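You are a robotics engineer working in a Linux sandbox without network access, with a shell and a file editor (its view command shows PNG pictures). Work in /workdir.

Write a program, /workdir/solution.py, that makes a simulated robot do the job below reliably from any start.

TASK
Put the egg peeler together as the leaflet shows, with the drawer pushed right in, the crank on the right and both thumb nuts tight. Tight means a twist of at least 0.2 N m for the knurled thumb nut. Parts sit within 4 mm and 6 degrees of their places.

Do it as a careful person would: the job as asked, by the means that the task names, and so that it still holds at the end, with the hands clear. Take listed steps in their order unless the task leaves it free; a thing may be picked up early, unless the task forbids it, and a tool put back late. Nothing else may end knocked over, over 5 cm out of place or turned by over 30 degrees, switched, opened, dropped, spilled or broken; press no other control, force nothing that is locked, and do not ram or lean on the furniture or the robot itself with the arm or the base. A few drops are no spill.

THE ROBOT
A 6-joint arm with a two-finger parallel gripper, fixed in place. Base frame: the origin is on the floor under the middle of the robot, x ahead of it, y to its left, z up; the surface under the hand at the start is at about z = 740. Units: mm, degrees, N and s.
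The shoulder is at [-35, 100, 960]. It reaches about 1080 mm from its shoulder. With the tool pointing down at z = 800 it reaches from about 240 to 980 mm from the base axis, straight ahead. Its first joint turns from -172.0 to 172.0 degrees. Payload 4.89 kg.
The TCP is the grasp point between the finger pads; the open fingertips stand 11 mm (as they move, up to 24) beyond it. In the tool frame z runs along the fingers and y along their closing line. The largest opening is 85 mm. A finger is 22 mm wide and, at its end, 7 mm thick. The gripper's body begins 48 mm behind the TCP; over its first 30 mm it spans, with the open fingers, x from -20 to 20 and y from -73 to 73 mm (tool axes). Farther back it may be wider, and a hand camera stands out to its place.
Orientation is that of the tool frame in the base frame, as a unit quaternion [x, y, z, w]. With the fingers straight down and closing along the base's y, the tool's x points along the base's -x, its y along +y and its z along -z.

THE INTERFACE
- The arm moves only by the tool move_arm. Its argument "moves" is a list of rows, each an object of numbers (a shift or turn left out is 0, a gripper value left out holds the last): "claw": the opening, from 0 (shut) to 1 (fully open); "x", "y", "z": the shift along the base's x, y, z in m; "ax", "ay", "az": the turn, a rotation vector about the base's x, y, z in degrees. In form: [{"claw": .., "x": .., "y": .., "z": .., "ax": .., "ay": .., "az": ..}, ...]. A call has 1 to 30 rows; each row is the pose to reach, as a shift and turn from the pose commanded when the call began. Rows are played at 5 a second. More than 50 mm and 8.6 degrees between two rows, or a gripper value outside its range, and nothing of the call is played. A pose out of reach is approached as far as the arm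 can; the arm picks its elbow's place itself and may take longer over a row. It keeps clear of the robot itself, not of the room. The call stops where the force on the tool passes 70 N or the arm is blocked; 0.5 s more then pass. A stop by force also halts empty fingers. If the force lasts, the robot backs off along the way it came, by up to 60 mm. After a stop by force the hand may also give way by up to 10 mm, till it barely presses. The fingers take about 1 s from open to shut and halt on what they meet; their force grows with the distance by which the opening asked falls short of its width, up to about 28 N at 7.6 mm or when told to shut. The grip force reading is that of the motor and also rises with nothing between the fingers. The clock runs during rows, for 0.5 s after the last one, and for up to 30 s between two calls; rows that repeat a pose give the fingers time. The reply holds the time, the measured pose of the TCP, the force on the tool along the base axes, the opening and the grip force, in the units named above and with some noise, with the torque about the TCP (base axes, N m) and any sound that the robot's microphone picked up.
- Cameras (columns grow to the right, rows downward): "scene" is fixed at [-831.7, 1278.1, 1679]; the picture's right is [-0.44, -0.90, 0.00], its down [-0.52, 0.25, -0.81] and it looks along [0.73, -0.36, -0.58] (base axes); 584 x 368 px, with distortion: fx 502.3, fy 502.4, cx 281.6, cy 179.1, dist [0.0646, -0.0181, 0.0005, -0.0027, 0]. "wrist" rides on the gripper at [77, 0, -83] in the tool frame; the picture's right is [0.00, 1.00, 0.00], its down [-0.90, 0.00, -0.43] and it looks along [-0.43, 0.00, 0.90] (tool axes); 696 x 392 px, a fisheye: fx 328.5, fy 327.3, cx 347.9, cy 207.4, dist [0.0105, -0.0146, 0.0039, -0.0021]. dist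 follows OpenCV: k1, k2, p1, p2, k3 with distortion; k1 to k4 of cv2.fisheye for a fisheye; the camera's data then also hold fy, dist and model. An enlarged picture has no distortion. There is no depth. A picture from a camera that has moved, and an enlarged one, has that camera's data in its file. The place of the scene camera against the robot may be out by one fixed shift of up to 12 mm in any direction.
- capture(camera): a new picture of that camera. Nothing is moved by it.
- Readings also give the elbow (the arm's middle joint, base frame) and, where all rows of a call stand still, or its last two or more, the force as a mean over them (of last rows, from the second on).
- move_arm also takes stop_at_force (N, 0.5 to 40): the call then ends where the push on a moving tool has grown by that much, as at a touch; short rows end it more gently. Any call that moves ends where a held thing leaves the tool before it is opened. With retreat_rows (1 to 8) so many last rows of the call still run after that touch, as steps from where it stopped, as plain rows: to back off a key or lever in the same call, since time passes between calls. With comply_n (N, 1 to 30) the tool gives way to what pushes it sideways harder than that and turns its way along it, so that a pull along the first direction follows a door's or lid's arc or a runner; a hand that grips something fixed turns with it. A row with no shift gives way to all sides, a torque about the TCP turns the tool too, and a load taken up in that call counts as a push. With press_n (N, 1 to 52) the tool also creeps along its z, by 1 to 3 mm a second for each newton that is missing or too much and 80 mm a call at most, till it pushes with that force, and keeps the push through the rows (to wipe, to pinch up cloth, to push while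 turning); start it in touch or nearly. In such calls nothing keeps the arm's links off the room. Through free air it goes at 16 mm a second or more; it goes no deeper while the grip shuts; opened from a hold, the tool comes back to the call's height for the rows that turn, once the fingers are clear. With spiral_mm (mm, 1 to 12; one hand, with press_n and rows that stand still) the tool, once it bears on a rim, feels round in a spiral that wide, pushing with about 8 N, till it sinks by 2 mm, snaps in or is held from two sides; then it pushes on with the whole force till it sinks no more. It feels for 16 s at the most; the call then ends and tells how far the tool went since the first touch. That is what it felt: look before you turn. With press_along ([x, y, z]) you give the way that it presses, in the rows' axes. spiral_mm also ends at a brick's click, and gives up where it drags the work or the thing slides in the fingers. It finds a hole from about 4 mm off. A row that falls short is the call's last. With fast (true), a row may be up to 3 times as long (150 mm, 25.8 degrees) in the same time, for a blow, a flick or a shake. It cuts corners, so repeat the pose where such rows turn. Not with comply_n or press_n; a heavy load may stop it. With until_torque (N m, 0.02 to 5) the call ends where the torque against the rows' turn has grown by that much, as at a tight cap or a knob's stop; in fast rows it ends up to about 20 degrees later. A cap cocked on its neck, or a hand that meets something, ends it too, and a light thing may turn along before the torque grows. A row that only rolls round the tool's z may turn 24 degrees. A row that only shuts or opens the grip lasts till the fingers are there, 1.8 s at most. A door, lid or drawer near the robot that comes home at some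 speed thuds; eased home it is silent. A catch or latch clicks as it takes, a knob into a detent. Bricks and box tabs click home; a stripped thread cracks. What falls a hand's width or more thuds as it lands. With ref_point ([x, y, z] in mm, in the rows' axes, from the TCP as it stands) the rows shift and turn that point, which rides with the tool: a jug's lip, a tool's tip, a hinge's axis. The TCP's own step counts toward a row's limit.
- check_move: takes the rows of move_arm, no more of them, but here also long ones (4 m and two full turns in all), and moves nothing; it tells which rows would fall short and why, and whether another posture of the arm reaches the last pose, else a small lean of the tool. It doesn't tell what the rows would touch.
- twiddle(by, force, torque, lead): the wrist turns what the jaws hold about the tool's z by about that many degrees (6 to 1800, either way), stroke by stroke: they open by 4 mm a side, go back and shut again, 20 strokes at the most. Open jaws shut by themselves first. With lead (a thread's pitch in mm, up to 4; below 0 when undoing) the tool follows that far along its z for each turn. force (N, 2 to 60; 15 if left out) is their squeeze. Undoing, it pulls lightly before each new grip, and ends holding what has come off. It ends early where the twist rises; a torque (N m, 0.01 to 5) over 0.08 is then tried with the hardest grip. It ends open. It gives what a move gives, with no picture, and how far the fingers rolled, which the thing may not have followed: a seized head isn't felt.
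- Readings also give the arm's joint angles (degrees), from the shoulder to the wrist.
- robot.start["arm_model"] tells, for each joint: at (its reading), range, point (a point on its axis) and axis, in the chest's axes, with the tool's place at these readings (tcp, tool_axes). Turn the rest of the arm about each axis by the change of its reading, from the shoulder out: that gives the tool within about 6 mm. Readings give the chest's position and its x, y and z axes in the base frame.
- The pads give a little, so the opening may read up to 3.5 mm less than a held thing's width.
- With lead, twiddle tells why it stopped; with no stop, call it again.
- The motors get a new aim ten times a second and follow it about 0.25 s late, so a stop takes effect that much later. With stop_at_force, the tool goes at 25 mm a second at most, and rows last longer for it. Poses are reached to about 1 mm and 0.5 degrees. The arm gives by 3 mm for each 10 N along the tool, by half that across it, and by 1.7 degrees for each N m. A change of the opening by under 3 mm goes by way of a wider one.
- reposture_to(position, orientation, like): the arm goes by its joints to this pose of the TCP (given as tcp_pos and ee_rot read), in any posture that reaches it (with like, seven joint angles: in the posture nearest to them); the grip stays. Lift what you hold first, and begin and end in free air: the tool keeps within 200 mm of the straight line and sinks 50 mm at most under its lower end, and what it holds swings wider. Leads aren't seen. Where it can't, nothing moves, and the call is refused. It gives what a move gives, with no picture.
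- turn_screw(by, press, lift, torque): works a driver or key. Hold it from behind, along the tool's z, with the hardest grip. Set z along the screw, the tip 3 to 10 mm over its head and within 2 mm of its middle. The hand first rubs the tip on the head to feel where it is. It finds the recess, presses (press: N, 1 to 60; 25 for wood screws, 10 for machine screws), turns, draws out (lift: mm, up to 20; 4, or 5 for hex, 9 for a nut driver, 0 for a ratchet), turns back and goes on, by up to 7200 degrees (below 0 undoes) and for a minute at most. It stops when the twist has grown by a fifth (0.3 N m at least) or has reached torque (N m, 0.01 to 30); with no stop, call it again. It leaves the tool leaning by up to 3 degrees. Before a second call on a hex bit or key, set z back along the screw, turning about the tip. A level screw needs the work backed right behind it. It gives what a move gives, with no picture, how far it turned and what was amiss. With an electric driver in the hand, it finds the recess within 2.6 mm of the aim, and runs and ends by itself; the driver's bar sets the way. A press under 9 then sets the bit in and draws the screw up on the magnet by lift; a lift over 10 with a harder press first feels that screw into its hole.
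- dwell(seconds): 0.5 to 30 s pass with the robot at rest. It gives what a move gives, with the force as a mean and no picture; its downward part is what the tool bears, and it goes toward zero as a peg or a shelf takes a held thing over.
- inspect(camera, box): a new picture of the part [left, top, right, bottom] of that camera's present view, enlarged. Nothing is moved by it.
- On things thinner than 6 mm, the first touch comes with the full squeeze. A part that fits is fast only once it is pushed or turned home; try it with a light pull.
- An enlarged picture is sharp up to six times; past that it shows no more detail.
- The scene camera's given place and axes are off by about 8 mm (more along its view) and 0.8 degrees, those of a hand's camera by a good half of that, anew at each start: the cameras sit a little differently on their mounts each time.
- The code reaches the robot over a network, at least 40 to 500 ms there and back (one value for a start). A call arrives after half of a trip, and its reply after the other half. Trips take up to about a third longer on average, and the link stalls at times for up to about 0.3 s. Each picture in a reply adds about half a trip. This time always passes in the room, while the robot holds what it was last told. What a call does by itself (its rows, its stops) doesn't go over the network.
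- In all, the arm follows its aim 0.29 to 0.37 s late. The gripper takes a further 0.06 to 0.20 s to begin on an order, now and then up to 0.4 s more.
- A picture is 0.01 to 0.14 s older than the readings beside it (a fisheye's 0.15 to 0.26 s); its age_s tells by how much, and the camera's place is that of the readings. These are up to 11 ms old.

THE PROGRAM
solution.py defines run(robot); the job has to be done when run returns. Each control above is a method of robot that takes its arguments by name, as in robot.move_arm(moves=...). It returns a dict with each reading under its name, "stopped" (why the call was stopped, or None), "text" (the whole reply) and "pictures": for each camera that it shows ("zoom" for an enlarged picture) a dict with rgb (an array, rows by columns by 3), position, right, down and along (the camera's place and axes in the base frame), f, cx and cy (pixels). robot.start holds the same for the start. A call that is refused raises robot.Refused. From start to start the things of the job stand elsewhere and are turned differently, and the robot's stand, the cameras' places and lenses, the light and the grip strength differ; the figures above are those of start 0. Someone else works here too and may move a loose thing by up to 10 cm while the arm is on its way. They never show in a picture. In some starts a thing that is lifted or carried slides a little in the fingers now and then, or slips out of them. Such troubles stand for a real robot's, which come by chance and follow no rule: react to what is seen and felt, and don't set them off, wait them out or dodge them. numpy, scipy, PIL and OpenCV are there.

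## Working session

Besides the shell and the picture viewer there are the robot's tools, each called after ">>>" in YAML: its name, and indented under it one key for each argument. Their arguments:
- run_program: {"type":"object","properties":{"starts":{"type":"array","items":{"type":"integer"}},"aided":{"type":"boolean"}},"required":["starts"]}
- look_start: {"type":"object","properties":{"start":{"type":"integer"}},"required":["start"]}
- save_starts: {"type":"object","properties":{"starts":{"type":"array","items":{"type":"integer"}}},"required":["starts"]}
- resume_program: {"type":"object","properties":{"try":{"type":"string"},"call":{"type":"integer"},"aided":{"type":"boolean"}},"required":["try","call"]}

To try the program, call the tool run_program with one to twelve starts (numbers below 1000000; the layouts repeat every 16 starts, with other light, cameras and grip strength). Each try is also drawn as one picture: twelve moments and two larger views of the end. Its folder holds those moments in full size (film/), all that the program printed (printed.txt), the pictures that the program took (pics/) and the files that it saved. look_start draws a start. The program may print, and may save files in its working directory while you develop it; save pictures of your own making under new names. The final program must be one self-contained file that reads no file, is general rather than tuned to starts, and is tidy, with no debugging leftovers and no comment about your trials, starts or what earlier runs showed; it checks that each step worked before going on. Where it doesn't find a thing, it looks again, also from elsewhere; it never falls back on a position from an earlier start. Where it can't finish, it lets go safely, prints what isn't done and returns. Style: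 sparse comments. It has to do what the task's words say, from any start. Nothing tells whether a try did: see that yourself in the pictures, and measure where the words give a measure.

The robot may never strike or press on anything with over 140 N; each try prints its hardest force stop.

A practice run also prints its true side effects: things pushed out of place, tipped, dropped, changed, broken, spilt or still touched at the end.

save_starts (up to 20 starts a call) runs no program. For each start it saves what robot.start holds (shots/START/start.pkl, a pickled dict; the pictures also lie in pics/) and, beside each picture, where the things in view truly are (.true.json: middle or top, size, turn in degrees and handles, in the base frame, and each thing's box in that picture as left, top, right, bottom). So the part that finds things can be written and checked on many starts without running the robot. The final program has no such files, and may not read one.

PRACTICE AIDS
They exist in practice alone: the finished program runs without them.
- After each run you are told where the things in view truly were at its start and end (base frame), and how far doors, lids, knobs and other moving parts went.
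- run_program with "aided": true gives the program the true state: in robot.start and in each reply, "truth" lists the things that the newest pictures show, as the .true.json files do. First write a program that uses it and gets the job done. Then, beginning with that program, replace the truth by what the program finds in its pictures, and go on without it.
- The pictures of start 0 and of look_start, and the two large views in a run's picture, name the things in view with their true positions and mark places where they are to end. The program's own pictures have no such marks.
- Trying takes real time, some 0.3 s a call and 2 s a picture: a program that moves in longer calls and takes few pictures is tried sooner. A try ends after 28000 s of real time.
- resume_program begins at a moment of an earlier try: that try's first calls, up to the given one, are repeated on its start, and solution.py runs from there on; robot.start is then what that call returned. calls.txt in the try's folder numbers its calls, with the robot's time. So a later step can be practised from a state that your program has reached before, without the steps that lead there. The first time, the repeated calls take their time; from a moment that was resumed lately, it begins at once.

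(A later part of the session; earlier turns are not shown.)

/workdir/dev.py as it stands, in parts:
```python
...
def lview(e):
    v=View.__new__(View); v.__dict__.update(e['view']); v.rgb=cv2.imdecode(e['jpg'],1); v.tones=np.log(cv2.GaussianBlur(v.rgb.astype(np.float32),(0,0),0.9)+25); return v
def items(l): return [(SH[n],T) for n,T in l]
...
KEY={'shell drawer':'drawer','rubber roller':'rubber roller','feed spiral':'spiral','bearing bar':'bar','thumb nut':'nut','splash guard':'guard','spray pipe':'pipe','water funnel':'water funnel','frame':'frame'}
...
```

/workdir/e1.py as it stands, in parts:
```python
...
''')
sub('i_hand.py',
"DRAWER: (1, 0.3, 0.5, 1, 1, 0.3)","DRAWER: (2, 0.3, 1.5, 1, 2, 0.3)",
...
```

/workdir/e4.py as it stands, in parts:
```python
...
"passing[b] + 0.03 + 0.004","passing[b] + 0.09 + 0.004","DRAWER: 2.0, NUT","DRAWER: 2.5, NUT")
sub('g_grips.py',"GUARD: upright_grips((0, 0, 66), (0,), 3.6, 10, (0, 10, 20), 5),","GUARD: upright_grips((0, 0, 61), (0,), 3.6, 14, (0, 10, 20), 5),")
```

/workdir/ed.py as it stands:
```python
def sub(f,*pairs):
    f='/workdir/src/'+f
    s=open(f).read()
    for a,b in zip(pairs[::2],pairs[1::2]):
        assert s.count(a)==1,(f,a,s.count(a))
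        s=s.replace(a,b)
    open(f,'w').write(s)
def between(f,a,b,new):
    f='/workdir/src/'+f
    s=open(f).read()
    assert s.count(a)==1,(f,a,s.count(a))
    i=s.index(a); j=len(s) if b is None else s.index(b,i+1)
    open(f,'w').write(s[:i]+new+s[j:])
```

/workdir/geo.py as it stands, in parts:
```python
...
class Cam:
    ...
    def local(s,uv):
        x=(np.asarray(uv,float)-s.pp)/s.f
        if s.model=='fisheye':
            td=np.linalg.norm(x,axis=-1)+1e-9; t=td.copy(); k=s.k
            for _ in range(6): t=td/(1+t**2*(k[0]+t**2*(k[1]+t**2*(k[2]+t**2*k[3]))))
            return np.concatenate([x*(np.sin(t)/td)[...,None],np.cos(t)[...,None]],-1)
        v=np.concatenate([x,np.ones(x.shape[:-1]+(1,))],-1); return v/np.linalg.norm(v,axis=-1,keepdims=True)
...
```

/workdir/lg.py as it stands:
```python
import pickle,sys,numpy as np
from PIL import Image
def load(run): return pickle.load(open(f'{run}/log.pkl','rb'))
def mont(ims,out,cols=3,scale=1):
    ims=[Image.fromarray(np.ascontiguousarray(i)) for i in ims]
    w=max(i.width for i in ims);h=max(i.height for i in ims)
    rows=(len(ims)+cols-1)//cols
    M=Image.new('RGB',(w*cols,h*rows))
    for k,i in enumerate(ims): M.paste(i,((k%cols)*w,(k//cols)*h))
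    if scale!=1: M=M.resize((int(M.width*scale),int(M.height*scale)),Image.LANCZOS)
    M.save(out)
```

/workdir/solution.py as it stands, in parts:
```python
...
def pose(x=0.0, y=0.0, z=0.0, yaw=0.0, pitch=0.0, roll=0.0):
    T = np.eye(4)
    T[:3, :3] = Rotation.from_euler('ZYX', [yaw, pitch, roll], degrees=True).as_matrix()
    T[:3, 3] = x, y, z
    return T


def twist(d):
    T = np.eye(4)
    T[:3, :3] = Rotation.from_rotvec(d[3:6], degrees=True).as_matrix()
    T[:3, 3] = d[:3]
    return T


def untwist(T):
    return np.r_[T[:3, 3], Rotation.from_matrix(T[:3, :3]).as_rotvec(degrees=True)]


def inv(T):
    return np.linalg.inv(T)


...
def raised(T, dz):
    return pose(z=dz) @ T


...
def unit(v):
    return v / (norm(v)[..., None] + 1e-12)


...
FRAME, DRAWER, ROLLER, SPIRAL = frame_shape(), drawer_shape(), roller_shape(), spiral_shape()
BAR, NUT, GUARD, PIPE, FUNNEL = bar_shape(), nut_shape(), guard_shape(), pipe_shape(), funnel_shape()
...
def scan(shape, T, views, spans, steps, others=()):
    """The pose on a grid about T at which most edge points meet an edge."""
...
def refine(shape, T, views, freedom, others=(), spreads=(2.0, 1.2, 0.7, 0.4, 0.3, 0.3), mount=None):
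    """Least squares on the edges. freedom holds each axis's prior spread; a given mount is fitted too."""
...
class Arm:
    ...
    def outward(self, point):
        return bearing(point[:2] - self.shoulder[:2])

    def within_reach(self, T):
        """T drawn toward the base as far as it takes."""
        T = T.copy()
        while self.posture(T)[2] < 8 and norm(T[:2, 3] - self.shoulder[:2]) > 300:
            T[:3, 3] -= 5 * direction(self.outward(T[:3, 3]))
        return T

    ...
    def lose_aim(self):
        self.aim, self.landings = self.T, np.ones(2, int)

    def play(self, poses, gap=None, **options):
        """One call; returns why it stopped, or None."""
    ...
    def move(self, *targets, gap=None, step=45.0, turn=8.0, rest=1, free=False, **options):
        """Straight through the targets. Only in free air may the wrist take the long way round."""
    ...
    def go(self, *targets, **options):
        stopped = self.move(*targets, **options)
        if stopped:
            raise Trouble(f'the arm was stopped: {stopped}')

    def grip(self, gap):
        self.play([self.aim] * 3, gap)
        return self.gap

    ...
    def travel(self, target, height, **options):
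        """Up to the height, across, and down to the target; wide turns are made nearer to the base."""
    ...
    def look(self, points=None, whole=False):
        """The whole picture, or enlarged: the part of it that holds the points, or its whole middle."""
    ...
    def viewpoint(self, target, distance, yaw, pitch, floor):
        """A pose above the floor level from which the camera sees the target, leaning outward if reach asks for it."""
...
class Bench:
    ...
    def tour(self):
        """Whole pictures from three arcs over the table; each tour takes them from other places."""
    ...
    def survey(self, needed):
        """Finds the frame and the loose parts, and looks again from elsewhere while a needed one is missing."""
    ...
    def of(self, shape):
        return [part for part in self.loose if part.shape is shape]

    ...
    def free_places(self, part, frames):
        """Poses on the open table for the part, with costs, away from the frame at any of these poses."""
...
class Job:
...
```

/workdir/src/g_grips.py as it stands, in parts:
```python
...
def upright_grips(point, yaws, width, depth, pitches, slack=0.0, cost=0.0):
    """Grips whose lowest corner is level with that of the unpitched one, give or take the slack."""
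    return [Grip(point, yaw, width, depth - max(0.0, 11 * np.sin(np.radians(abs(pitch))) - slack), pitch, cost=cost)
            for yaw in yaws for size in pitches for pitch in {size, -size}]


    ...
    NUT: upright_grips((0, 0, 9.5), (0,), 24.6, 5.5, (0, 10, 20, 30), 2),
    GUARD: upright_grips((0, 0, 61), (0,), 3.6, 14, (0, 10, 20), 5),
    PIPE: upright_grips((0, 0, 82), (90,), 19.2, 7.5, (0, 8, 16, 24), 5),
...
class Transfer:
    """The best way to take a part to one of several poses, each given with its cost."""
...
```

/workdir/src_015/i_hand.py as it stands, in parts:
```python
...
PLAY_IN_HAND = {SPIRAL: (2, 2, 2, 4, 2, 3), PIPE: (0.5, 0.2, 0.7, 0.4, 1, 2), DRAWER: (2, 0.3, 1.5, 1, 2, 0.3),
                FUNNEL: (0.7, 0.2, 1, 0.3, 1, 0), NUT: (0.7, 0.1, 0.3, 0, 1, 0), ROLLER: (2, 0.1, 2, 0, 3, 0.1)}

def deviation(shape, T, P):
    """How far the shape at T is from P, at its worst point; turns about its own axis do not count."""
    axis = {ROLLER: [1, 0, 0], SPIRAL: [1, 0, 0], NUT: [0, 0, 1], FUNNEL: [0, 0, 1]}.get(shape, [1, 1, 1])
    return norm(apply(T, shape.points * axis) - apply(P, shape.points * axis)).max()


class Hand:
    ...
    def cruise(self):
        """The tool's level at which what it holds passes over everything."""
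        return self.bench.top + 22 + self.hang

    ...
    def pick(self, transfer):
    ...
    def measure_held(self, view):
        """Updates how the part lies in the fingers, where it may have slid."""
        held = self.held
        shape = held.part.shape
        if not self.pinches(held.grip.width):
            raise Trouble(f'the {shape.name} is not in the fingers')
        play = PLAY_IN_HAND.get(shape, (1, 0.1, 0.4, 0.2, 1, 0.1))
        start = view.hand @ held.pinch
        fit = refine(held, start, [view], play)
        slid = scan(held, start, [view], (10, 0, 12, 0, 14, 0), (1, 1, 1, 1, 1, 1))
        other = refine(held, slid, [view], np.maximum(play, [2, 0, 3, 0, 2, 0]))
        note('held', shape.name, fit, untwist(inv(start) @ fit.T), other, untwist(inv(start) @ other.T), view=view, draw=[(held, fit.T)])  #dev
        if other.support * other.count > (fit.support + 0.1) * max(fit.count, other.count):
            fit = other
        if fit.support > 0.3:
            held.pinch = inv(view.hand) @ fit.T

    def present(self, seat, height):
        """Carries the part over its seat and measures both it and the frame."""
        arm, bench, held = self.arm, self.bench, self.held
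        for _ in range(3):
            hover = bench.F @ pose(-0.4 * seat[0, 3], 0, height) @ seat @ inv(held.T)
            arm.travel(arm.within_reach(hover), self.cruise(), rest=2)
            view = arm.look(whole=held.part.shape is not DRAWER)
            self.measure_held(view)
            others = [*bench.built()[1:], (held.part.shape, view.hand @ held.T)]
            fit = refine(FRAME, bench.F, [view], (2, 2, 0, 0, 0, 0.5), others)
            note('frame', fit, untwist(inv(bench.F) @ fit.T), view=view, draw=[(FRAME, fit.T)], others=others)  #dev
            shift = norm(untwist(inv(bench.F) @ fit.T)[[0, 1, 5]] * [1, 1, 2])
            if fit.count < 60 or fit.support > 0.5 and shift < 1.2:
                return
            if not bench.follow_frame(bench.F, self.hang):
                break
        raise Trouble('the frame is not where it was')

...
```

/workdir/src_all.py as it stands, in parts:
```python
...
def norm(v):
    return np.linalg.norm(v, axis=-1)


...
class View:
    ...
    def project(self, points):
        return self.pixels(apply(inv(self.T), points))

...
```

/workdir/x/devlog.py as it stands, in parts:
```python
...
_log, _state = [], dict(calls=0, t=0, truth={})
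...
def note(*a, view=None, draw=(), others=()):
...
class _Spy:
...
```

View /workdir/v/a.png

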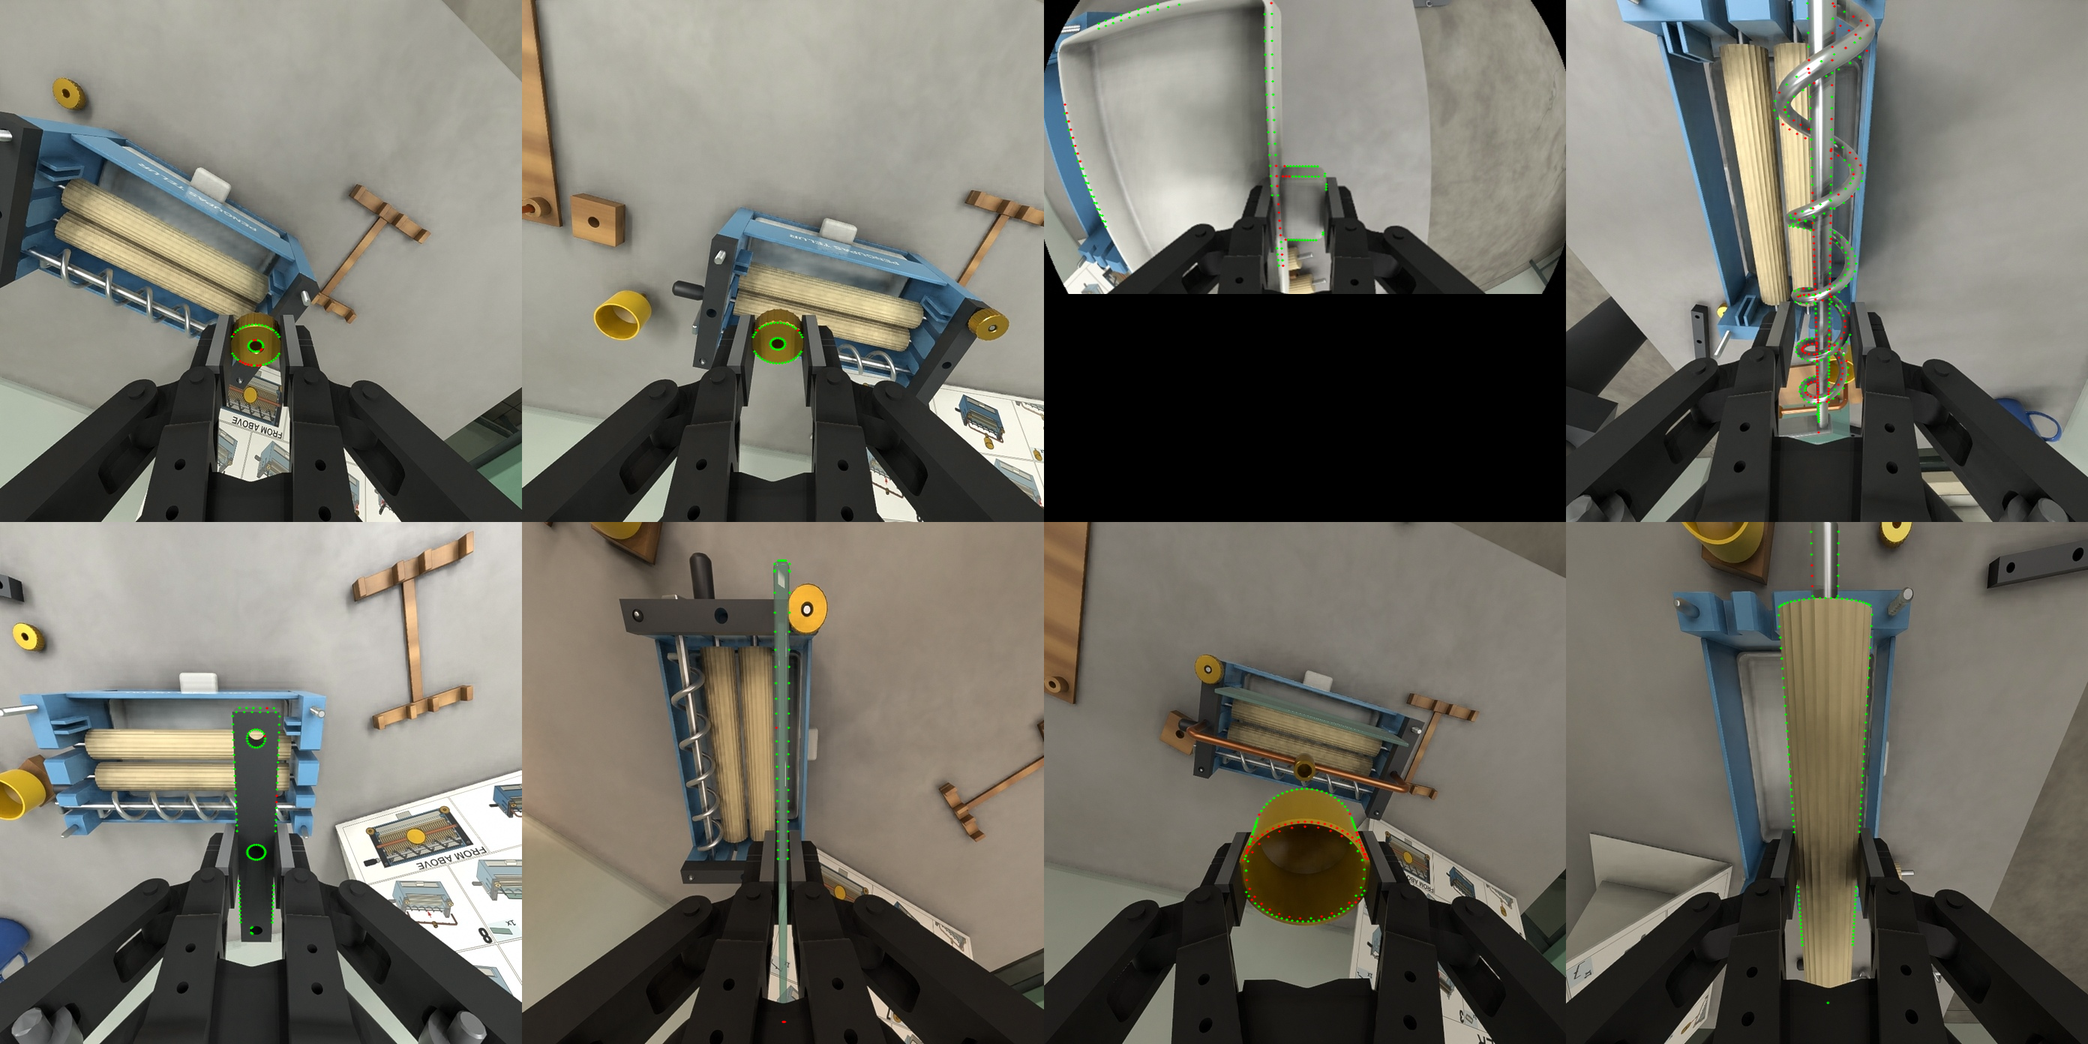

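```bash
cd /workdir; cat > e_.py <<'E'
from ed import *
sub('g_grips.py',"upright_grips((0, 0, 61), (0,), 3.6","upright_grips((-12, 0, 61), (0,), 3.6")
between('i_hand.py',"        play = PLAY_IN_HAND.get","    def present",'''        play = PLAY_IN_HAND.get(shape, (1, 0.1, 0.4, 0.2, 1, 0.1))
        start = view.hand @ held.pinch
        fits = [refine(held, start, [view], play)]
        for angle in range(-24, 25, 3) if shape in SPINDLES else (0,):
            spun = start @ twist(np.r_[0, 0, 0, angle * held.local[:3, :3] @ SPINDLES.get(shape, Z)])
            slid = scan(held, spun, [view], (10, 0, 12, 0, 14, 0), (1, 1, 1, 1, 1, 1))
            fits.append(refine(held, slid, [view], np.maximum(play, [2, 0, 3, 0, 2, 0])))
        fit = max(fits, key=lambda fit: fit.count * (fit.support - 0.4 + 0.08 * (fit is fits[0])))
        note('held', shape.name, fits[0], untwist(inv(start) @ fits[0].T), *([] if fit is fits[0] else ['SLID', fit, untwist(inv(start) @ fit.T)]), view=view, draw=[(held, fit.T)])  #dev
        if fit.support > 0.3:
            held.pinch = inv(view.hand) @ fit.T

''')
sub('i_hand.py',"""

def deviation""","""SPINDLES = {PIPE: Z, SPIRAL: X}


def deviation""")
E
python e_.py; cat > x/drops.py <<'E'


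def run(robot):
    spy = _Spy(robot)
    out = dict(drops=[], close=[])
    def pack(v):
        return dict(jpg=cv2.imencode('.jpg', v.rgb, [1, 96])[1], view={n: x for n, x in vars(v).items() if n not in ('rgb', 'tones')}, truth=list(_state['truth'].values()))
    try:
        job = Job(spy)
        arm, bench, hand = job.arm, job.bench, job.hand
        bench.survey(set(bench.missing))
        out['before'] = [(s.name, T) for s, T in bench.loose]
        rng = np.random.default_rng(int(abs(bench.F[0, 3]) * 1000))
        order = [FUNNEL, NUT, NUT, BAR, BAR, GUARD, PIPE, SPIRAL, ROLLER, ROLLER]
        away = rng.random() < 0.6
        for shape in order:
            try:
                if not bench.of(shape) or shape is PIPE and not away:
                    continue
                part = bench.of(shape)[0]
                t = Transfer(bench, part, [(part.T, 0)], 40)
                if t.cost > 10:
                    continue
                hand.pick(t)
                if shape is GUARD and away:
                    P = bench.free_places(part, [bench.F])[0][0]
                    arm.travel(arm.within_reach(raised(P @ inv(hand.held.T), 60)), hand.cruise())
                    step = np.zeros(3)
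                else:
                    h = rng.uniform(0, 1.3) * (hand.cruise() - arm.aim[2, 3])
                    step = np.array([0, 0, 25.0])
                    if h > hand.cruise() - arm.aim[2, 3]:
                        h = hand.cruise() - arm.aim[2, 3]
                        step = 20 * unit((bench.F - arm.aim)[:3, 3] * [1, 1, 0])
                    arm.go(arm.within_reach(raised(arm.aim, max(h - 40, 1))), rest=0)
                where = arm.aim @ hand.held.T
                hand.held = None
                arm.play([pose(*(k * step)) @ arm.aim for k in (1, 2, 3, 3)], t.grip.width + 8)
            except Trouble as e:
                note('TROUBLE', e)
                hand.held = None
                arm.lose_aim()
                if part in bench.loose:
                    bench.loose.remove(part)
                    arm.move(raised(arm.aim, 60))
                    continue
            out['drops'].append((shape.name, where))
            note('dropped', shape.name, where[:3, 3])
        out['tour'] = [pack(v) for v in bench.tour()]
        for name, where in out['drops']:
            centre, views = np.r_[where[:2, 3], bench.table + 15], []
            for turn, pitch in ((-80, -5), (0, -25), (80, -5)):
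                T = arm.viewpoint(centre, 280, arm.outward(centre) + turn, pitch, bench.top + 40)
                if T is not None:
                    arm.travel(T, bench.top + 60, gap=6, rest=2)
                    views.append(pack(arm.look(whole=True)))
            out['close'].append(views)
        out.update(F=bench.F, shoulder=arm.shoulder, middle=bench.middle, start={k: v for k, v in robot.start.items() if k != 'truth'}, mount=arm.mount)
    except Exception:
        note('CRASH', traceback.format_exc())
        print(traceback.format_exc()[-300:])
    pickle.dump(out, open('drops.pkl', 'wb'))
E
cat src/[a-z]_*.py x/devlog.py x/drops.py > solution.py; python -m py_compile solution.py
```

```text
(no output)
```

>>> run_program:
  starts: [16,17,18,19,20,21,22,23,24,25]
  aided: true

```text
start 16: the program ran to its end; ended at 428 s after 192 calls; force stops 0; side effects: none; picture: runs/016_start16/film.png
truly, at the start (base frame, mm): egg peeler frame middle [332.0, 825.0, 817.0], turned -172.0 degrees; shell drawer middle [150.0, 631.0, 757.0], turned -71.0 degrees; rubber roller middle [-31.0, 820.0, 761.0], turned 47.0 degrees; rubber roller middle [16.0, 776.0, 761.0], turned 47.0 degrees; feed spiral with crank middle [-72.0, 925.0, 752.0], turned 44.0 degrees; bearing bar middle [273.0, 522.0, 748.0], turned -50.0 degrees; bearing bar middle [307.0, 456.0, 748.0], turned 107.0 degrees; copper spray pipe middle [432.0, 404.0, 790.0], turned 57.0 degrees; water funnel middle [578.0, 619.0, 773.0], turned 8.0 degrees; splash guard middle [510.0, 355.0, 783.0], turned 57.0 degrees; knurled thumb nut middle [368.0, 619.0, 747.0], turned 16.0 degrees; knurled thumb nut middle [369.0, 522.0, 747.0], turned -46.0 degrees; drying stand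 middle [470.0, 380.0, 752.0], turned -33.0 degrees
truly, at the end (base frame, mm): egg peeler frame middle [332.0, 825.0, 817.0], turned -172.0 degrees; shell drawer middle [150.0, 631.0, 757.0], turned -71.0 degrees; rubber roller middle [-30.0, 819.0, 761.0], turned 47.0 degrees; rubber roller middle [17.0, 775.0, 761.0], turned 47.0 degrees; feed spiral with crank middle [-64.0, 916.0, 752.0], turned 45.0 degrees; bearing bar middle [262.0, 537.0, 748.0], turned -58.0 degrees; bearing bar middle [308.0, 456.0, 748.0], turned 107.0 degrees; copper spray pipe middle [432.0, 405.0, 790.0], turned 57.0 degrees; water funnel middle [601.0, 584.0, 762.0], turned 17.0 degrees; splash guard middle [510.0, 355.0, 783.0], turned 57.0 degrees; knurled thumb nut middle [368.0, 619.0, 747.0], turned 3.0 degrees; knurled thumb nut middle [328.0, 585.0, 747.0], turned 38.0 degrees; roller rest middle [-7.0, 798.0, 749.0], turned -43.0 degrees

start 17: the program ran to its end; ended at 398 s after 172 calls; force stops 0; side effects: none; picture: runs/016_start17/film.png
truly, at the start (base frame, mm): egg peeler frame middle [427.0, 731.0, 817.0], turned 104.0 degrees; shell drawer middle [288.0, 546.0, 757.0], turned -33.0 degrees; rubber roller middle [123.0, 780.0, 761.0], turned 44.0 degrees; rubber roller middle [168.0, 734.0, 761.0], turned 44.0 degrees; feed spiral with crank middle [19.0, 872.0, 752.0], turned 45.0 degrees; bearing bar middle [364.0, 417.0, 748.0], turned -46.0 degrees; bearing bar middle [443.0, 423.0, 748.0], turned -47.0 degrees; copper spray pipe middle [521.0, 370.0, 790.0], turned 62.0 degrees; water funnel middle [659.0, 685.0, 773.0], turned 140.0 degrees; splash guard middle [602.0, 327.0, 783.0], turned 62.0 degrees; knurled thumb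 nut middle [431.0, 486.0, 747.0], turned -26.0 degrees; knurled thumb nut middle [512.0, 508.0, 747.0], turned -164.0 degrees
truly, at the end (base frame, mm): egg peeler frame middle [427.0, 731.0, 817.0], turned 104.0 degrees; shell drawer middle [288.0, 546.0, 757.0], turned -33.0 degrees; rubber roller middle [123.0, 778.0, 761.0], turned 44.0 degrees; rubber roller middle [170.0, 734.0, 761.0], turned 44.0 degrees; feed spiral with crank middle [-55.0, 958.0, 752.0], turned 38.0 degrees; bearing bar middle [360.0, 422.0, 748.0], turned -33.0 degrees; bearing bar middle [441.0, 423.0, 748.0], turned -47.0 degrees; copper spray pipe middle [522.0, 369.0, 790.0], turned 62.0 degrees; splash guard middle [604.0, 327.0, 783.0], turned 62.0 degrees; knurled thumb nut middle [435.0, 496.0, 747.0], turned -16.0 degrees; knurled thumb nut middle [465.0, 557.0, 747.0], turned -159.0 degrees; roller rest middle [147.0, 756.0, 749.0], turned -46.0 degrees; leaflet middle [371.0, 1131.0, 873.0], turned -46.0 degrees

start 18: the program ran to its end; ended at 362 s after 152 calls; force stops 0; side effects: none; picture: runs/016_start18/film.png
truly, at the start (base frame, mm): egg peeler frame middle [338.0, 764.0, 817.0], turned -104.0 degrees; shell drawer middle [109.0, 663.0, 757.0], turned 136.0 degrees; rubber roller middle [46.0, 937.0, 761.0], turned 50.0 degrees; rubber roller middle [94.0, 895.0, 761.0], turned 50.0 degrees; feed spiral with crank middle [-129.0, 946.0, 752.0], turned 64.0 degrees; bearing bar middle [266.0, 463.0, 748.0], turned -162.0 degrees; bearing bar middle [631.0, 365.0, 748.0], turned -78.0 degrees; copper spray pipe middle [424.0, 452.0, 790.0], turned 45.0 degrees; water funnel middle [453.0, 589.0, 778.0], turned -21.0 degrees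; splash guard middle [489.0, 387.0, 783.0], turned 45.0 degrees; knurled thumb nut middle [283.0, 544.0, 747.0], turned 68.0 degrees; knurled thumb nut middle [366.0, 577.0, 747.0], turned -70.0 degrees; drying stand middle [456.0, 421.0, 752.0], turned -45.0 degrees; funnel block middle [453.0, 589.0, 750.0], turned -21.0 degrees
truly, at the end (base frame, mm): egg peeler frame middle [338.0, 764.0, 817.0], turned -104.0 degrees; shell drawer middle [109.0, 663.0, 757.0], turned 136.0 degrees; rubber roller middle [46.0, 937.0, 761.0], turned 50.0 degrees; rubber roller middle [94.0, 895.0, 761.0], turned 50.0 degrees; feed spiral with crank middle [-124.0, 937.0, 752.0], turned 57.0 degrees; bearing bar middle [273.0, 465.0, 748.0], turned 177.0 degrees; copper spray pipe middle [426.0, 451.0, 790.0], turned 45.0 degrees; splash guard middle [482.0, 391.0, 801.0], turned 44.0 degrees; knurled thumb nut middle [283.0, 542.0, 747.0], turned 55.0 degrees; knurled thumb nut middle [345.0, 430.0, 752.0], turned -81.0 degrees; roller rest middle [70.0, 916.0, 749.0], turned -40.0 degrees

start 19: the program ran to its end; ended at 331 s after 153 calls; force stops 0; side effects: none; picture: runs/016_start19/film.png
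truly, at the start (base frame, mm): egg peeler frame middle [406.0, 815.0, 817.0], turned -44.0 degrees; shell drawer middle [231.0, 594.0, 757.0], turned -39.0 degrees; rubber roller middle [68.0, 828.0, 761.0], turned 72.0 degrees; rubber roller middle [313.0, 699.0, 755.0], turned 132.0 degrees; feed spiral with crank middle [-28.0, 930.0, 752.0], turned 38.0 degrees; bearing bar middle [348.0, 468.0, 748.0], turned 129.0 degrees; bearing bar middle [394.0, 388.0, 748.0], turned -31.0 degrees; copper spray pipe middle [583.0, 471.0, 790.0], turned 47.0 degrees; water funnel middle [592.0, 809.0, 773.0], turned 142.0 degrees; splash guard middle [651.0, 409.0, 783.0], turned 47.0 degrees; knurled thumb nut middle [509.0, 672.0, 747.0], turned 21.0 degrees; knurled thumb nut middle [426.0, 533.0, 747.0], turned -36.0 degrees; funnel block middle [516.0, 587.0, 750.0], turned -45.0 degrees; drying stand middle [616.0, 441.0, 752.0], turned -43.0 degrees
truly, at the end (base frame, mm): egg peeler frame middle [406.0, 815.0, 817.0], turned -44.0 degrees; shell drawer middle [231.0, 594.0, 757.0], turned -39.0 degrees; rubber roller middle [68.0, 827.0, 761.0], turned 72.0 degrees; rubber roller middle [314.0, 699.0, 755.0], turned 132.0 degrees; feed spiral with crank middle [-27.0, 907.0, 752.0], turned 29.0 degrees; bearing bar middle [348.0, 467.0, 748.0], turned 129.0 degrees; bearing bar middle [393.0, 388.0, 748.0], turned -31.0 degrees; copper spray pipe middle [584.0, 472.0, 790.0], turned 47.0 degrees; water funnel middle [592.0, 809.0, 773.0], turned 142.0 degrees; splash guard middle [498.0, 476.0, 777.0], turned 45.0 degrees; knurled thumb nut middle [509.0, 672.0, 747.0], turned 21.0 degrees; knurled thumb nut middle [426.0, 533.0, 747.0], turned -36.0 degrees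; roller rest middle [98.0, 818.0, 749.0], turned -18.0 degrees; funnel block middle [516.0, 587.0, 750.0], turned -45.0 degrees

start 20: the program ran to its end; ended at 433 s after 196 calls; force stops 0; side effects: ep bar0 on the floor; picture: runs/016_start20/film.png
truly, at the start (base frame, mm): egg peeler frame middle [748.0, 383.0, 817.0], turned 48.0 degrees; shell drawer middle [527.0, 450.0, 757.0], turned -90.0 degrees; rubber roller middle [575.0, 742.0, 761.0], turned -9.0 degrees; rubber roller middle [565.0, 678.0, 761.0], turned -9.0 degrees; feed spiral with crank middle [579.0, 857.0, 752.0], turned 0.0 degrees; bearing bar middle [426.0, 409.0, 748.0], turned -4.0 degrees; bearing bar middle [499.0, 169.0, 748.0], turned -76.0 degrees; copper spray pipe middle [704.0, 85.0, 790.0], turned 7.0 degrees; water funnel middle [777.0, 191.0, 778.0], turned -103.0 degrees; splash guard middle [715.0, -6.0, 783.0], turned 7.0 degrees; knurled thumb nut middle [605.0, 214.0, 747.0], turned -18.0 degrees; knurled thumb nut middle [657.0, 174.0, 747.0], turned 84.0 degrees; drying stand middle [710.0, 40.0, 752.0], turned -83.0 degrees; funnel block middle [777.0, 191.0, 750.0], turned -103.0 degrees
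truly, at the end (base frame, mm): egg peeler frame middle [748.0, 383.0, 817.0], turned 48.0 degrees; shell drawer middle [564.0, 513.0, 757.0], turned -89.0 degrees; rubber roller middle [569.0, 744.0, 761.0], turned -9.0 degrees; rubber roller middle [566.0, 679.0, 761.0], turned -9.0 degrees; feed spiral with crank middle [569.0, 855.0, 752.0], turned -10.0 degrees; bearing bar middle [302.0, 389.0, 9.0], turned -17.0 degrees; bearing bar middle [492.0, 195.0, 748.0], turned -107.0 degrees; splash guard middle [597.0, 140.0, 751.0], turned -1.0 degrees; knurled thumb nut middle [560.0, 206.0, 752.0], turned 61.0 degrees; roller rest middle [570.0, 712.0, 749.0], turned -99.0 degrees; leaflet middle [882.0, 767.0, 873.0], turned -91.0 degrees

start 21: the program ran to its end; ended at 384 s after 166 calls; force stops 0; side effects: none; picture: runs/016_start21/film.png
truly, at the start (base frame, mm): egg peeler frame middle [309.0, 757.0, 817.0], turned -42.0 degrees; shell drawer middle [182.0, 612.0, 757.0], turned -44.0 degrees; rubber roller middle [123.0, 899.0, 761.0], turned 49.0 degrees; rubber roller middle [172.0, 858.0, 761.0], turned 49.0 degrees; feed spiral with crank middle [-56.0, 944.0, 752.0], turned 54.0 degrees; bearing bar middle [328.0, 454.0, 748.0], turned -44.0 degrees; bearing bar middle [279.0, 472.0, 748.0], turned -34.0 degrees; copper spray pipe middle [514.0, 467.0, 790.0], turned 37.0 degrees; water funnel middle [483.0, 671.0, 778.0], turned -58.0 degrees; splash guard middle [569.0, 394.0, 783.0], turned 37.0 degrees; knurled thumb nut middle [399.0, 572.0, 747.0], turned 104.0 degrees; knurled thumb nut middle [393.0, 462.0, 747.0], turned -46.0 degrees
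truly, at the end (base frame, mm): egg peeler frame middle [309.0, 757.0, 817.0], turned -42.0 degrees; shell drawer middle [182.0, 612.0, 757.0], turned -44.0 degrees; rubber roller middle [123.0, 899.0, 761.0], turned 49.0 degrees; rubber roller middle [172.0, 858.0, 761.0], turned 49.0 degrees; feed spiral with crank middle [-115.0, 1013.0, 752.0], turned 44.0 degrees; copper spray pipe middle [482.0, 509.0, 761.0], turned 37.0 degrees; water funnel middle [520.0, 686.0, 767.0], turned -61.0 degrees; splash guard middle [492.0, 516.0, 746.0], turned 20.0 degrees; knurled thumb nut middle [398.0, 572.0, 747.0], turned 138.0 degrees; roller rest middle [148.0, 878.0, 749.0], turned -41.0 degrees; leaflet middle [242.0, 1184.0, 873.0], turned -59.0 degrees

start 22: the program ran to its end; ended at 428 s after 195 calls; force stops 0; side effects: ep spiral was dropped, not set down; ep roller0 was dropped, not set down; ep pipe was dropped, not set down; picture: runs/016_start22/film.png
truly, at the start (base frame, mm): egg peeler frame middle [332.0, 728.0, 817.0], turned -89.0 degrees; shell drawer middle [48.0, 613.0, 757.0], turned 138.0 degrees; rubber roller middle [-54.0, 811.0, 761.0], turned 42.0 degrees; rubber roller middle [-11.0, 763.0, 761.0], turned 42.0 degrees; feed spiral with crank middle [-115.0, 912.0, 752.0], turned 33.0 degrees; bearing bar middle [237.0, 523.0, 748.0], turned -59.0 degrees; bearing bar middle [265.0, 419.0, 748.0], turned -36.0 degrees; copper spray pipe middle [449.0, 410.0, 790.0], turned 49.0 degrees; water funnel middle [440.0, 517.0, 778.0], turned -24.0 degrees; splash guard middle [518.0, 350.0, 783.0], turned 49.0 degrees; knurled thumb nut middle [320.0, 498.0, 747.0], turned -38.0 degrees; knurled thumb nut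 middle [386.0, 434.0, 747.0], turned -64.0 degrees; roller rest middle [-32.0, 787.0, 749.0], turned -48.0 degrees
truly, at the end (base frame, mm): egg peeler frame middle [332.0, 728.0, 817.0], turned -89.0 degrees; shell drawer middle [48.0, 613.0, 757.0], turned 138.0 degrees; rubber roller middle [-50.0, 813.0, 761.0], turned 42.0 degrees; rubber roller middle [-10.0, 761.0, 761.0], turned 42.0 degrees; feed spiral with crank middle [-112.0, 888.0, 752.0], turned 26.0 degrees; bearing bar middle [236.0, 525.0, 748.0], turned -61.0 degrees; bearing bar middle [267.0, 409.0, 748.0], turned -25.0 degrees; copper spray pipe middle [449.0, 410.0, 790.0], turned 49.0 degrees; knurled thumb nut middle [250.0, 591.0, 747.0], turned 87.0 degrees; knurled thumb nut middle [395.0, 476.0, 747.0], turned -20.0 degrees; roller rest middle [-31.0, 786.0, 749.0], turned -48.0 degrees; leaflet middle [142.0, 1079.0, 873.0], turned -34.0 degrees

start 23: the program ran to its end; ended at 455 s after 194 calls; force stops 0; side effects: none; picture: runs/016_start23/film.png
truly, at the start (base frame, mm): egg peeler frame middle [301.0, 719.0, 817.0], turned -47.0 degrees; shell drawer middle [144.0, 581.0, 757.0], turned 24.0 degrees; rubber roller middle [7.0, 787.0, 761.0], turned 56.0 degrees; rubber roller middle [59.0, 751.0, 761.0], turned 56.0 degrees; feed spiral with crank middle [-98.0, 948.0, 752.0], turned 46.0 degrees; bearing bar middle [220.0, 440.0, 748.0], turned -64.0 degrees; bearing bar middle [296.0, 402.0, 748.0], turned -21.0 degrees; copper spray pipe middle [414.0, 371.0, 790.0], turned 52.0 degrees; water funnel middle [431.0, 580.0, 778.0], turned -37.0 degrees; splash guard middle [487.0, 314.0, 783.0], turned 52.0 degrees; knurled thumb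 nut middle [373.0, 515.0, 747.0], turned -108.0 degrees; knurled thumb nut middle [481.0, 650.0, 747.0], turned -12.0 degrees; drying stand middle [450.0, 343.0, 752.0], turned -38.0 degrees; funnel block middle [431.0, 580.0, 750.0], turned -37.0 degrees
truly, at the end (base frame, mm): egg peeler frame middle [301.0, 719.0, 817.0], turned -47.0 degrees; shell drawer middle [144.0, 581.0, 757.0], turned 24.0 degrees; rubber roller middle [13.0, 785.0, 761.0], turned 56.0 degrees; rubber roller middle [64.0, 748.0, 761.0], turned 56.0 degrees; feed spiral with crank middle [-96.0, 945.0, 752.0], turned 44.0 degrees; bearing bar middle [220.0, 440.0, 748.0], turned -64.0 degrees; bearing bar middle [297.0, 401.0, 748.0], turned -21.0 degrees; copper spray pipe middle [416.0, 370.0, 790.0], turned 52.0 degrees; splash guard middle [371.0, 430.0, 777.0], turned 45.0 degrees; roller rest middle [37.0, 766.0, 749.0], turned -34.0 degrees; leaflet middle [205.0, 1141.0, 873.0], turned -49.0 degrees

start 24: the program ran to its end; ended at 458 s after 187 calls; force stops 0; side effects: none; picture: runs/016_start24/film.png
truly, at the start (base frame, mm): egg peeler frame middle [733.0, 422.0, 817.0], turned 9.0 degrees; shell drawer middle [452.0, 462.0, 757.0], turned -90.0 degrees; rubber roller middle [613.0, 703.0, 761.0], turned -19.0 degrees; rubber roller middle [592.0, 643.0, 761.0], turned -19.0 degrees; feed spiral with crank middle [566.0, 850.0, 752.0], turned 8.0 degrees; bearing bar middle [457.0, 299.0, 748.0], turned 127.0 degrees; bearing bar middle [602.0, -15.0, 748.0], turned -76.0 degrees; copper spray pipe middle [581.0, 135.0, 790.0], turned -1.0 degrees; water funnel middle [594.0, 266.0, 773.0], turned 7.0 degrees; splash guard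 middle [580.0, 43.0, 783.0], turned -1.0 degrees; knurled thumb nut middle [744.0, 277.0, 747.0], turned 57.0 degrees; knurled thumb nut middle [867.0, 246.0, 747.0], turned -117.0 degrees; drying stand middle [581.0, 90.0, 752.0], turned -91.0 degrees
truly, at the end (base frame, mm): egg peeler frame middle [733.0, 422.0, 817.0], turned 9.0 degrees; shell drawer middle [452.0, 462.0, 757.0], turned -90.0 degrees; rubber roller middle [622.0, 696.0, 761.0], turned -19.0 degrees; rubber roller middle [592.0, 640.0, 761.0], turned -19.0 degrees; feed spiral with crank middle [557.0, 832.0, 752.0], turned -7.0 degrees; bearing bar middle [457.0, 300.0, 748.0], turned 126.0 degrees; bearing bar middle [597.0, -3.0, 748.0], turned 74.0 degrees; copper spray pipe middle [581.0, 135.0, 790.0], turned -1.0 degrees; water funnel middle [575.0, 268.0, 762.0], turned 4.0 degrees; splash guard middle [786.0, 107.0, 745.0], turned 46.0 degrees; roller rest middle [602.0, 670.0, 749.0], turned -109.0 degrees; leaflet middle [905.0, 778.0, 873.0], turned -84.0 degrees

start 25: the program ran to its end; ended at 387 s after 182 calls; force stops 0; side effects: ep roller1 was dropped, not set down; ep roller0 was dropped, not set down; ep guard was dropped, not set down; picture: runs/016_start25/film.png
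truly, at the start (base frame, mm): egg peeler frame middle [315.0, 767.0, 817.0], turned -58.0 degrees; shell drawer middle [178.0, 632.0, 757.0], turned -51.0 degrees; rubber roller middle [64.0, 884.0, 761.0], turned 51.0 degrees; rubber roller middle [114.0, 844.0, 761.0], turned 51.0 degrees; feed spiral with crank middle [-57.0, 949.0, 752.0], turned 62.0 degrees; bearing bar middle [340.0, 447.0, 748.0], turned -40.0 degrees; bearing bar middle [411.0, 416.0, 748.0], turned -52.0 degrees; copper spray pipe middle [559.0, 477.0, 790.0], turned 42.0 degrees; water funnel middle [452.0, 639.0, 773.0], turned -26.0 degrees; splash guard middle [621.0, 409.0, 783.0], turned 42.0 degrees; knurled thumb nut middle [353.0, 544.0, 747.0], turned -125.0 degrees; knurled thumb nut middle [416.0, 532.0, 747.0], turned -80.0 degrees; drying stand middle [589.0, 444.0, 752.0], turned -48.0 degrees; funnel block middle [516.0, 587.0, 750.0], turned -45.0 degrees
truly, at the end (base frame, mm): egg peeler frame middle [315.0, 767.0, 817.0], turned -58.0 degrees; shell drawer middle [178.0, 632.0, 757.0], turned -51.0 degrees; rubber roller middle [61.0, 886.0, 761.0], turned 50.0 degrees; rubber roller middle [113.0, 851.0, 761.0], turned 50.0 degrees; feed spiral with crank middle [-45.0, 916.0, 752.0], turned 47.0 degrees; bearing bar middle [340.0, 447.0, 748.0], turned -39.0 degrees; bearing bar middle [411.0, 416.0, 748.0], turned -52.0 degrees; copper spray pipe middle [559.0, 477.0, 790.0], turned 42.0 degrees; water funnel middle [430.0, 601.0, 762.0], turned -50.0 degrees; splash guard middle [643.0, 430.0, 793.0], turned 43.0 degrees; knurled thumb nut middle [355.0, 544.0, 747.0], turned -149.0 degrees; knurled thumb nut middle [415.0, 532.0, 747.0], turned -77.0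 degrees; roller rest middle [86.0, 867.0, 749.0], turned -40.0 degrees; leaflet middle [292.0, 1094.0, 873.0], turned -49.0 degrees
```

```bash
cd /workdir; cat > s_.py <<'E'
from dev import *
import sys
ims=[]
for s in range(16,26):
    d=pickle.load(open(f'runs/016_start{s}/drops.pkl','rb'))
    for (n,W),vs in zip(d['drops'],d['close']):
        if n in sys.argv[1:] and vs:
            im=lview(vs[min(1,len(vs)-1)]).rgb.copy(); cv2.putText(im,f'{s} {n} h{W[2,3]-740:.0f}',(10,40),0,1.3,(255,0,0),3); ims.append(im)
mont(ims,'v/a.png',6,0.5)
E
python s_.py 'water funnel' 'splash guard' 'spray pipe'
```

```text
(no output)
```

View /workdir/v/a.png

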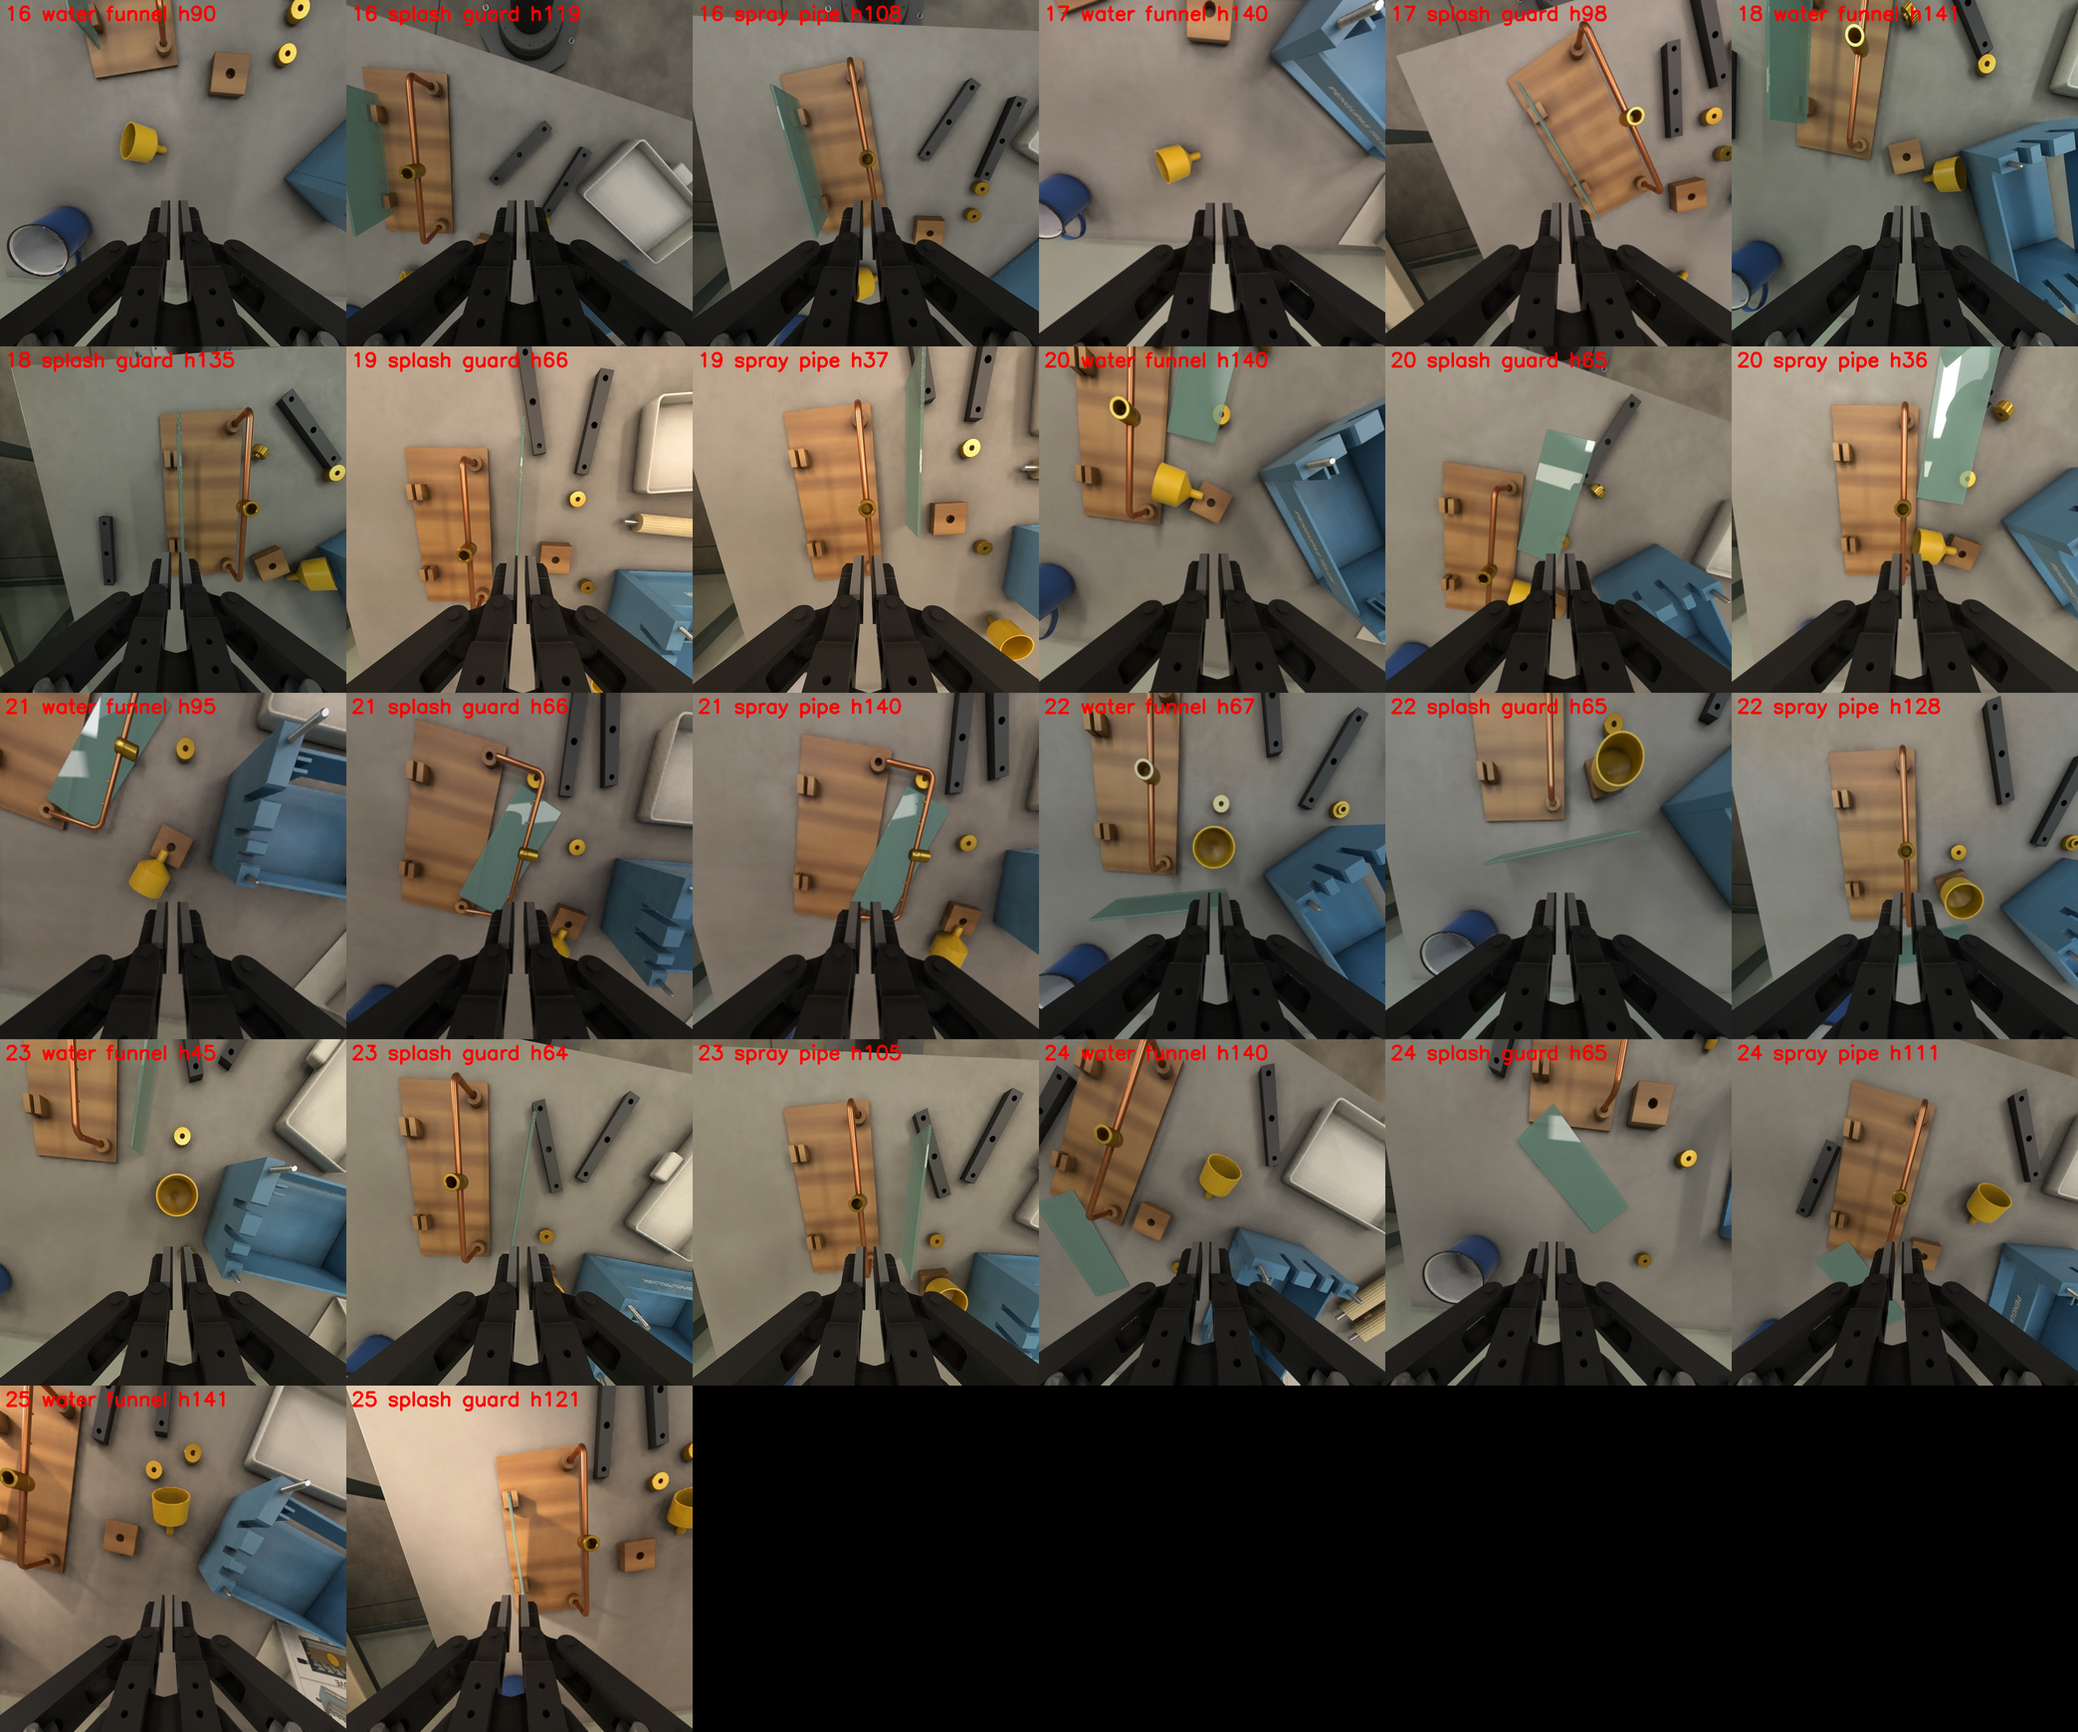

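```bash
cd /workdir; cat > s_.py <<'E'
from dev import *
ims=[]
for s in range(16,26):
    d=pickle.load(open(f'runs/016_start{s}/drops.pkl','rb'))
    for (n,W),vs in zip(d['drops'],d['close']):
        if n in ('thumb nut','bearing bar') and vs:
            e=vs[min(1,len(vs)-1)]; v=lview(e)
            c=[t for t in e['truth'] if KEY[n] in t['name']]
            if not c: continue
            t=min(c,key=lambda t:norm(t['centre'][:2]-W[:2,3]))
            uv=v.project(np.array(t['centre'],float)); r=50 if 'nut' in n else 110
            im=cv2.resize(cv2.getRectSubPix(v.rgb,(2*r,2*r),tuple(map(float,uv))),(200,200),interpolation=cv2.INTER_CUBIC)
            cv2.putText(im,f'{s} h{W[2,3]-740:.0f}',(4,18),0,.6,(255,0,0),2); ims.append((n,im))
mont([i for n,i in sorted(ims,key=lambda x:x[0])],'v/a.png',10,1)
print(t)
E
python s_.py
```

```text
{'name': 'bearing bar', 'centre': [411.0, 416.0, 748.0], 'size': [18.0, 130.0, 16.0], 'yaw': -52.0, 'tilt': 0, 'foot_top_z': [740.0, 756.0]}
```

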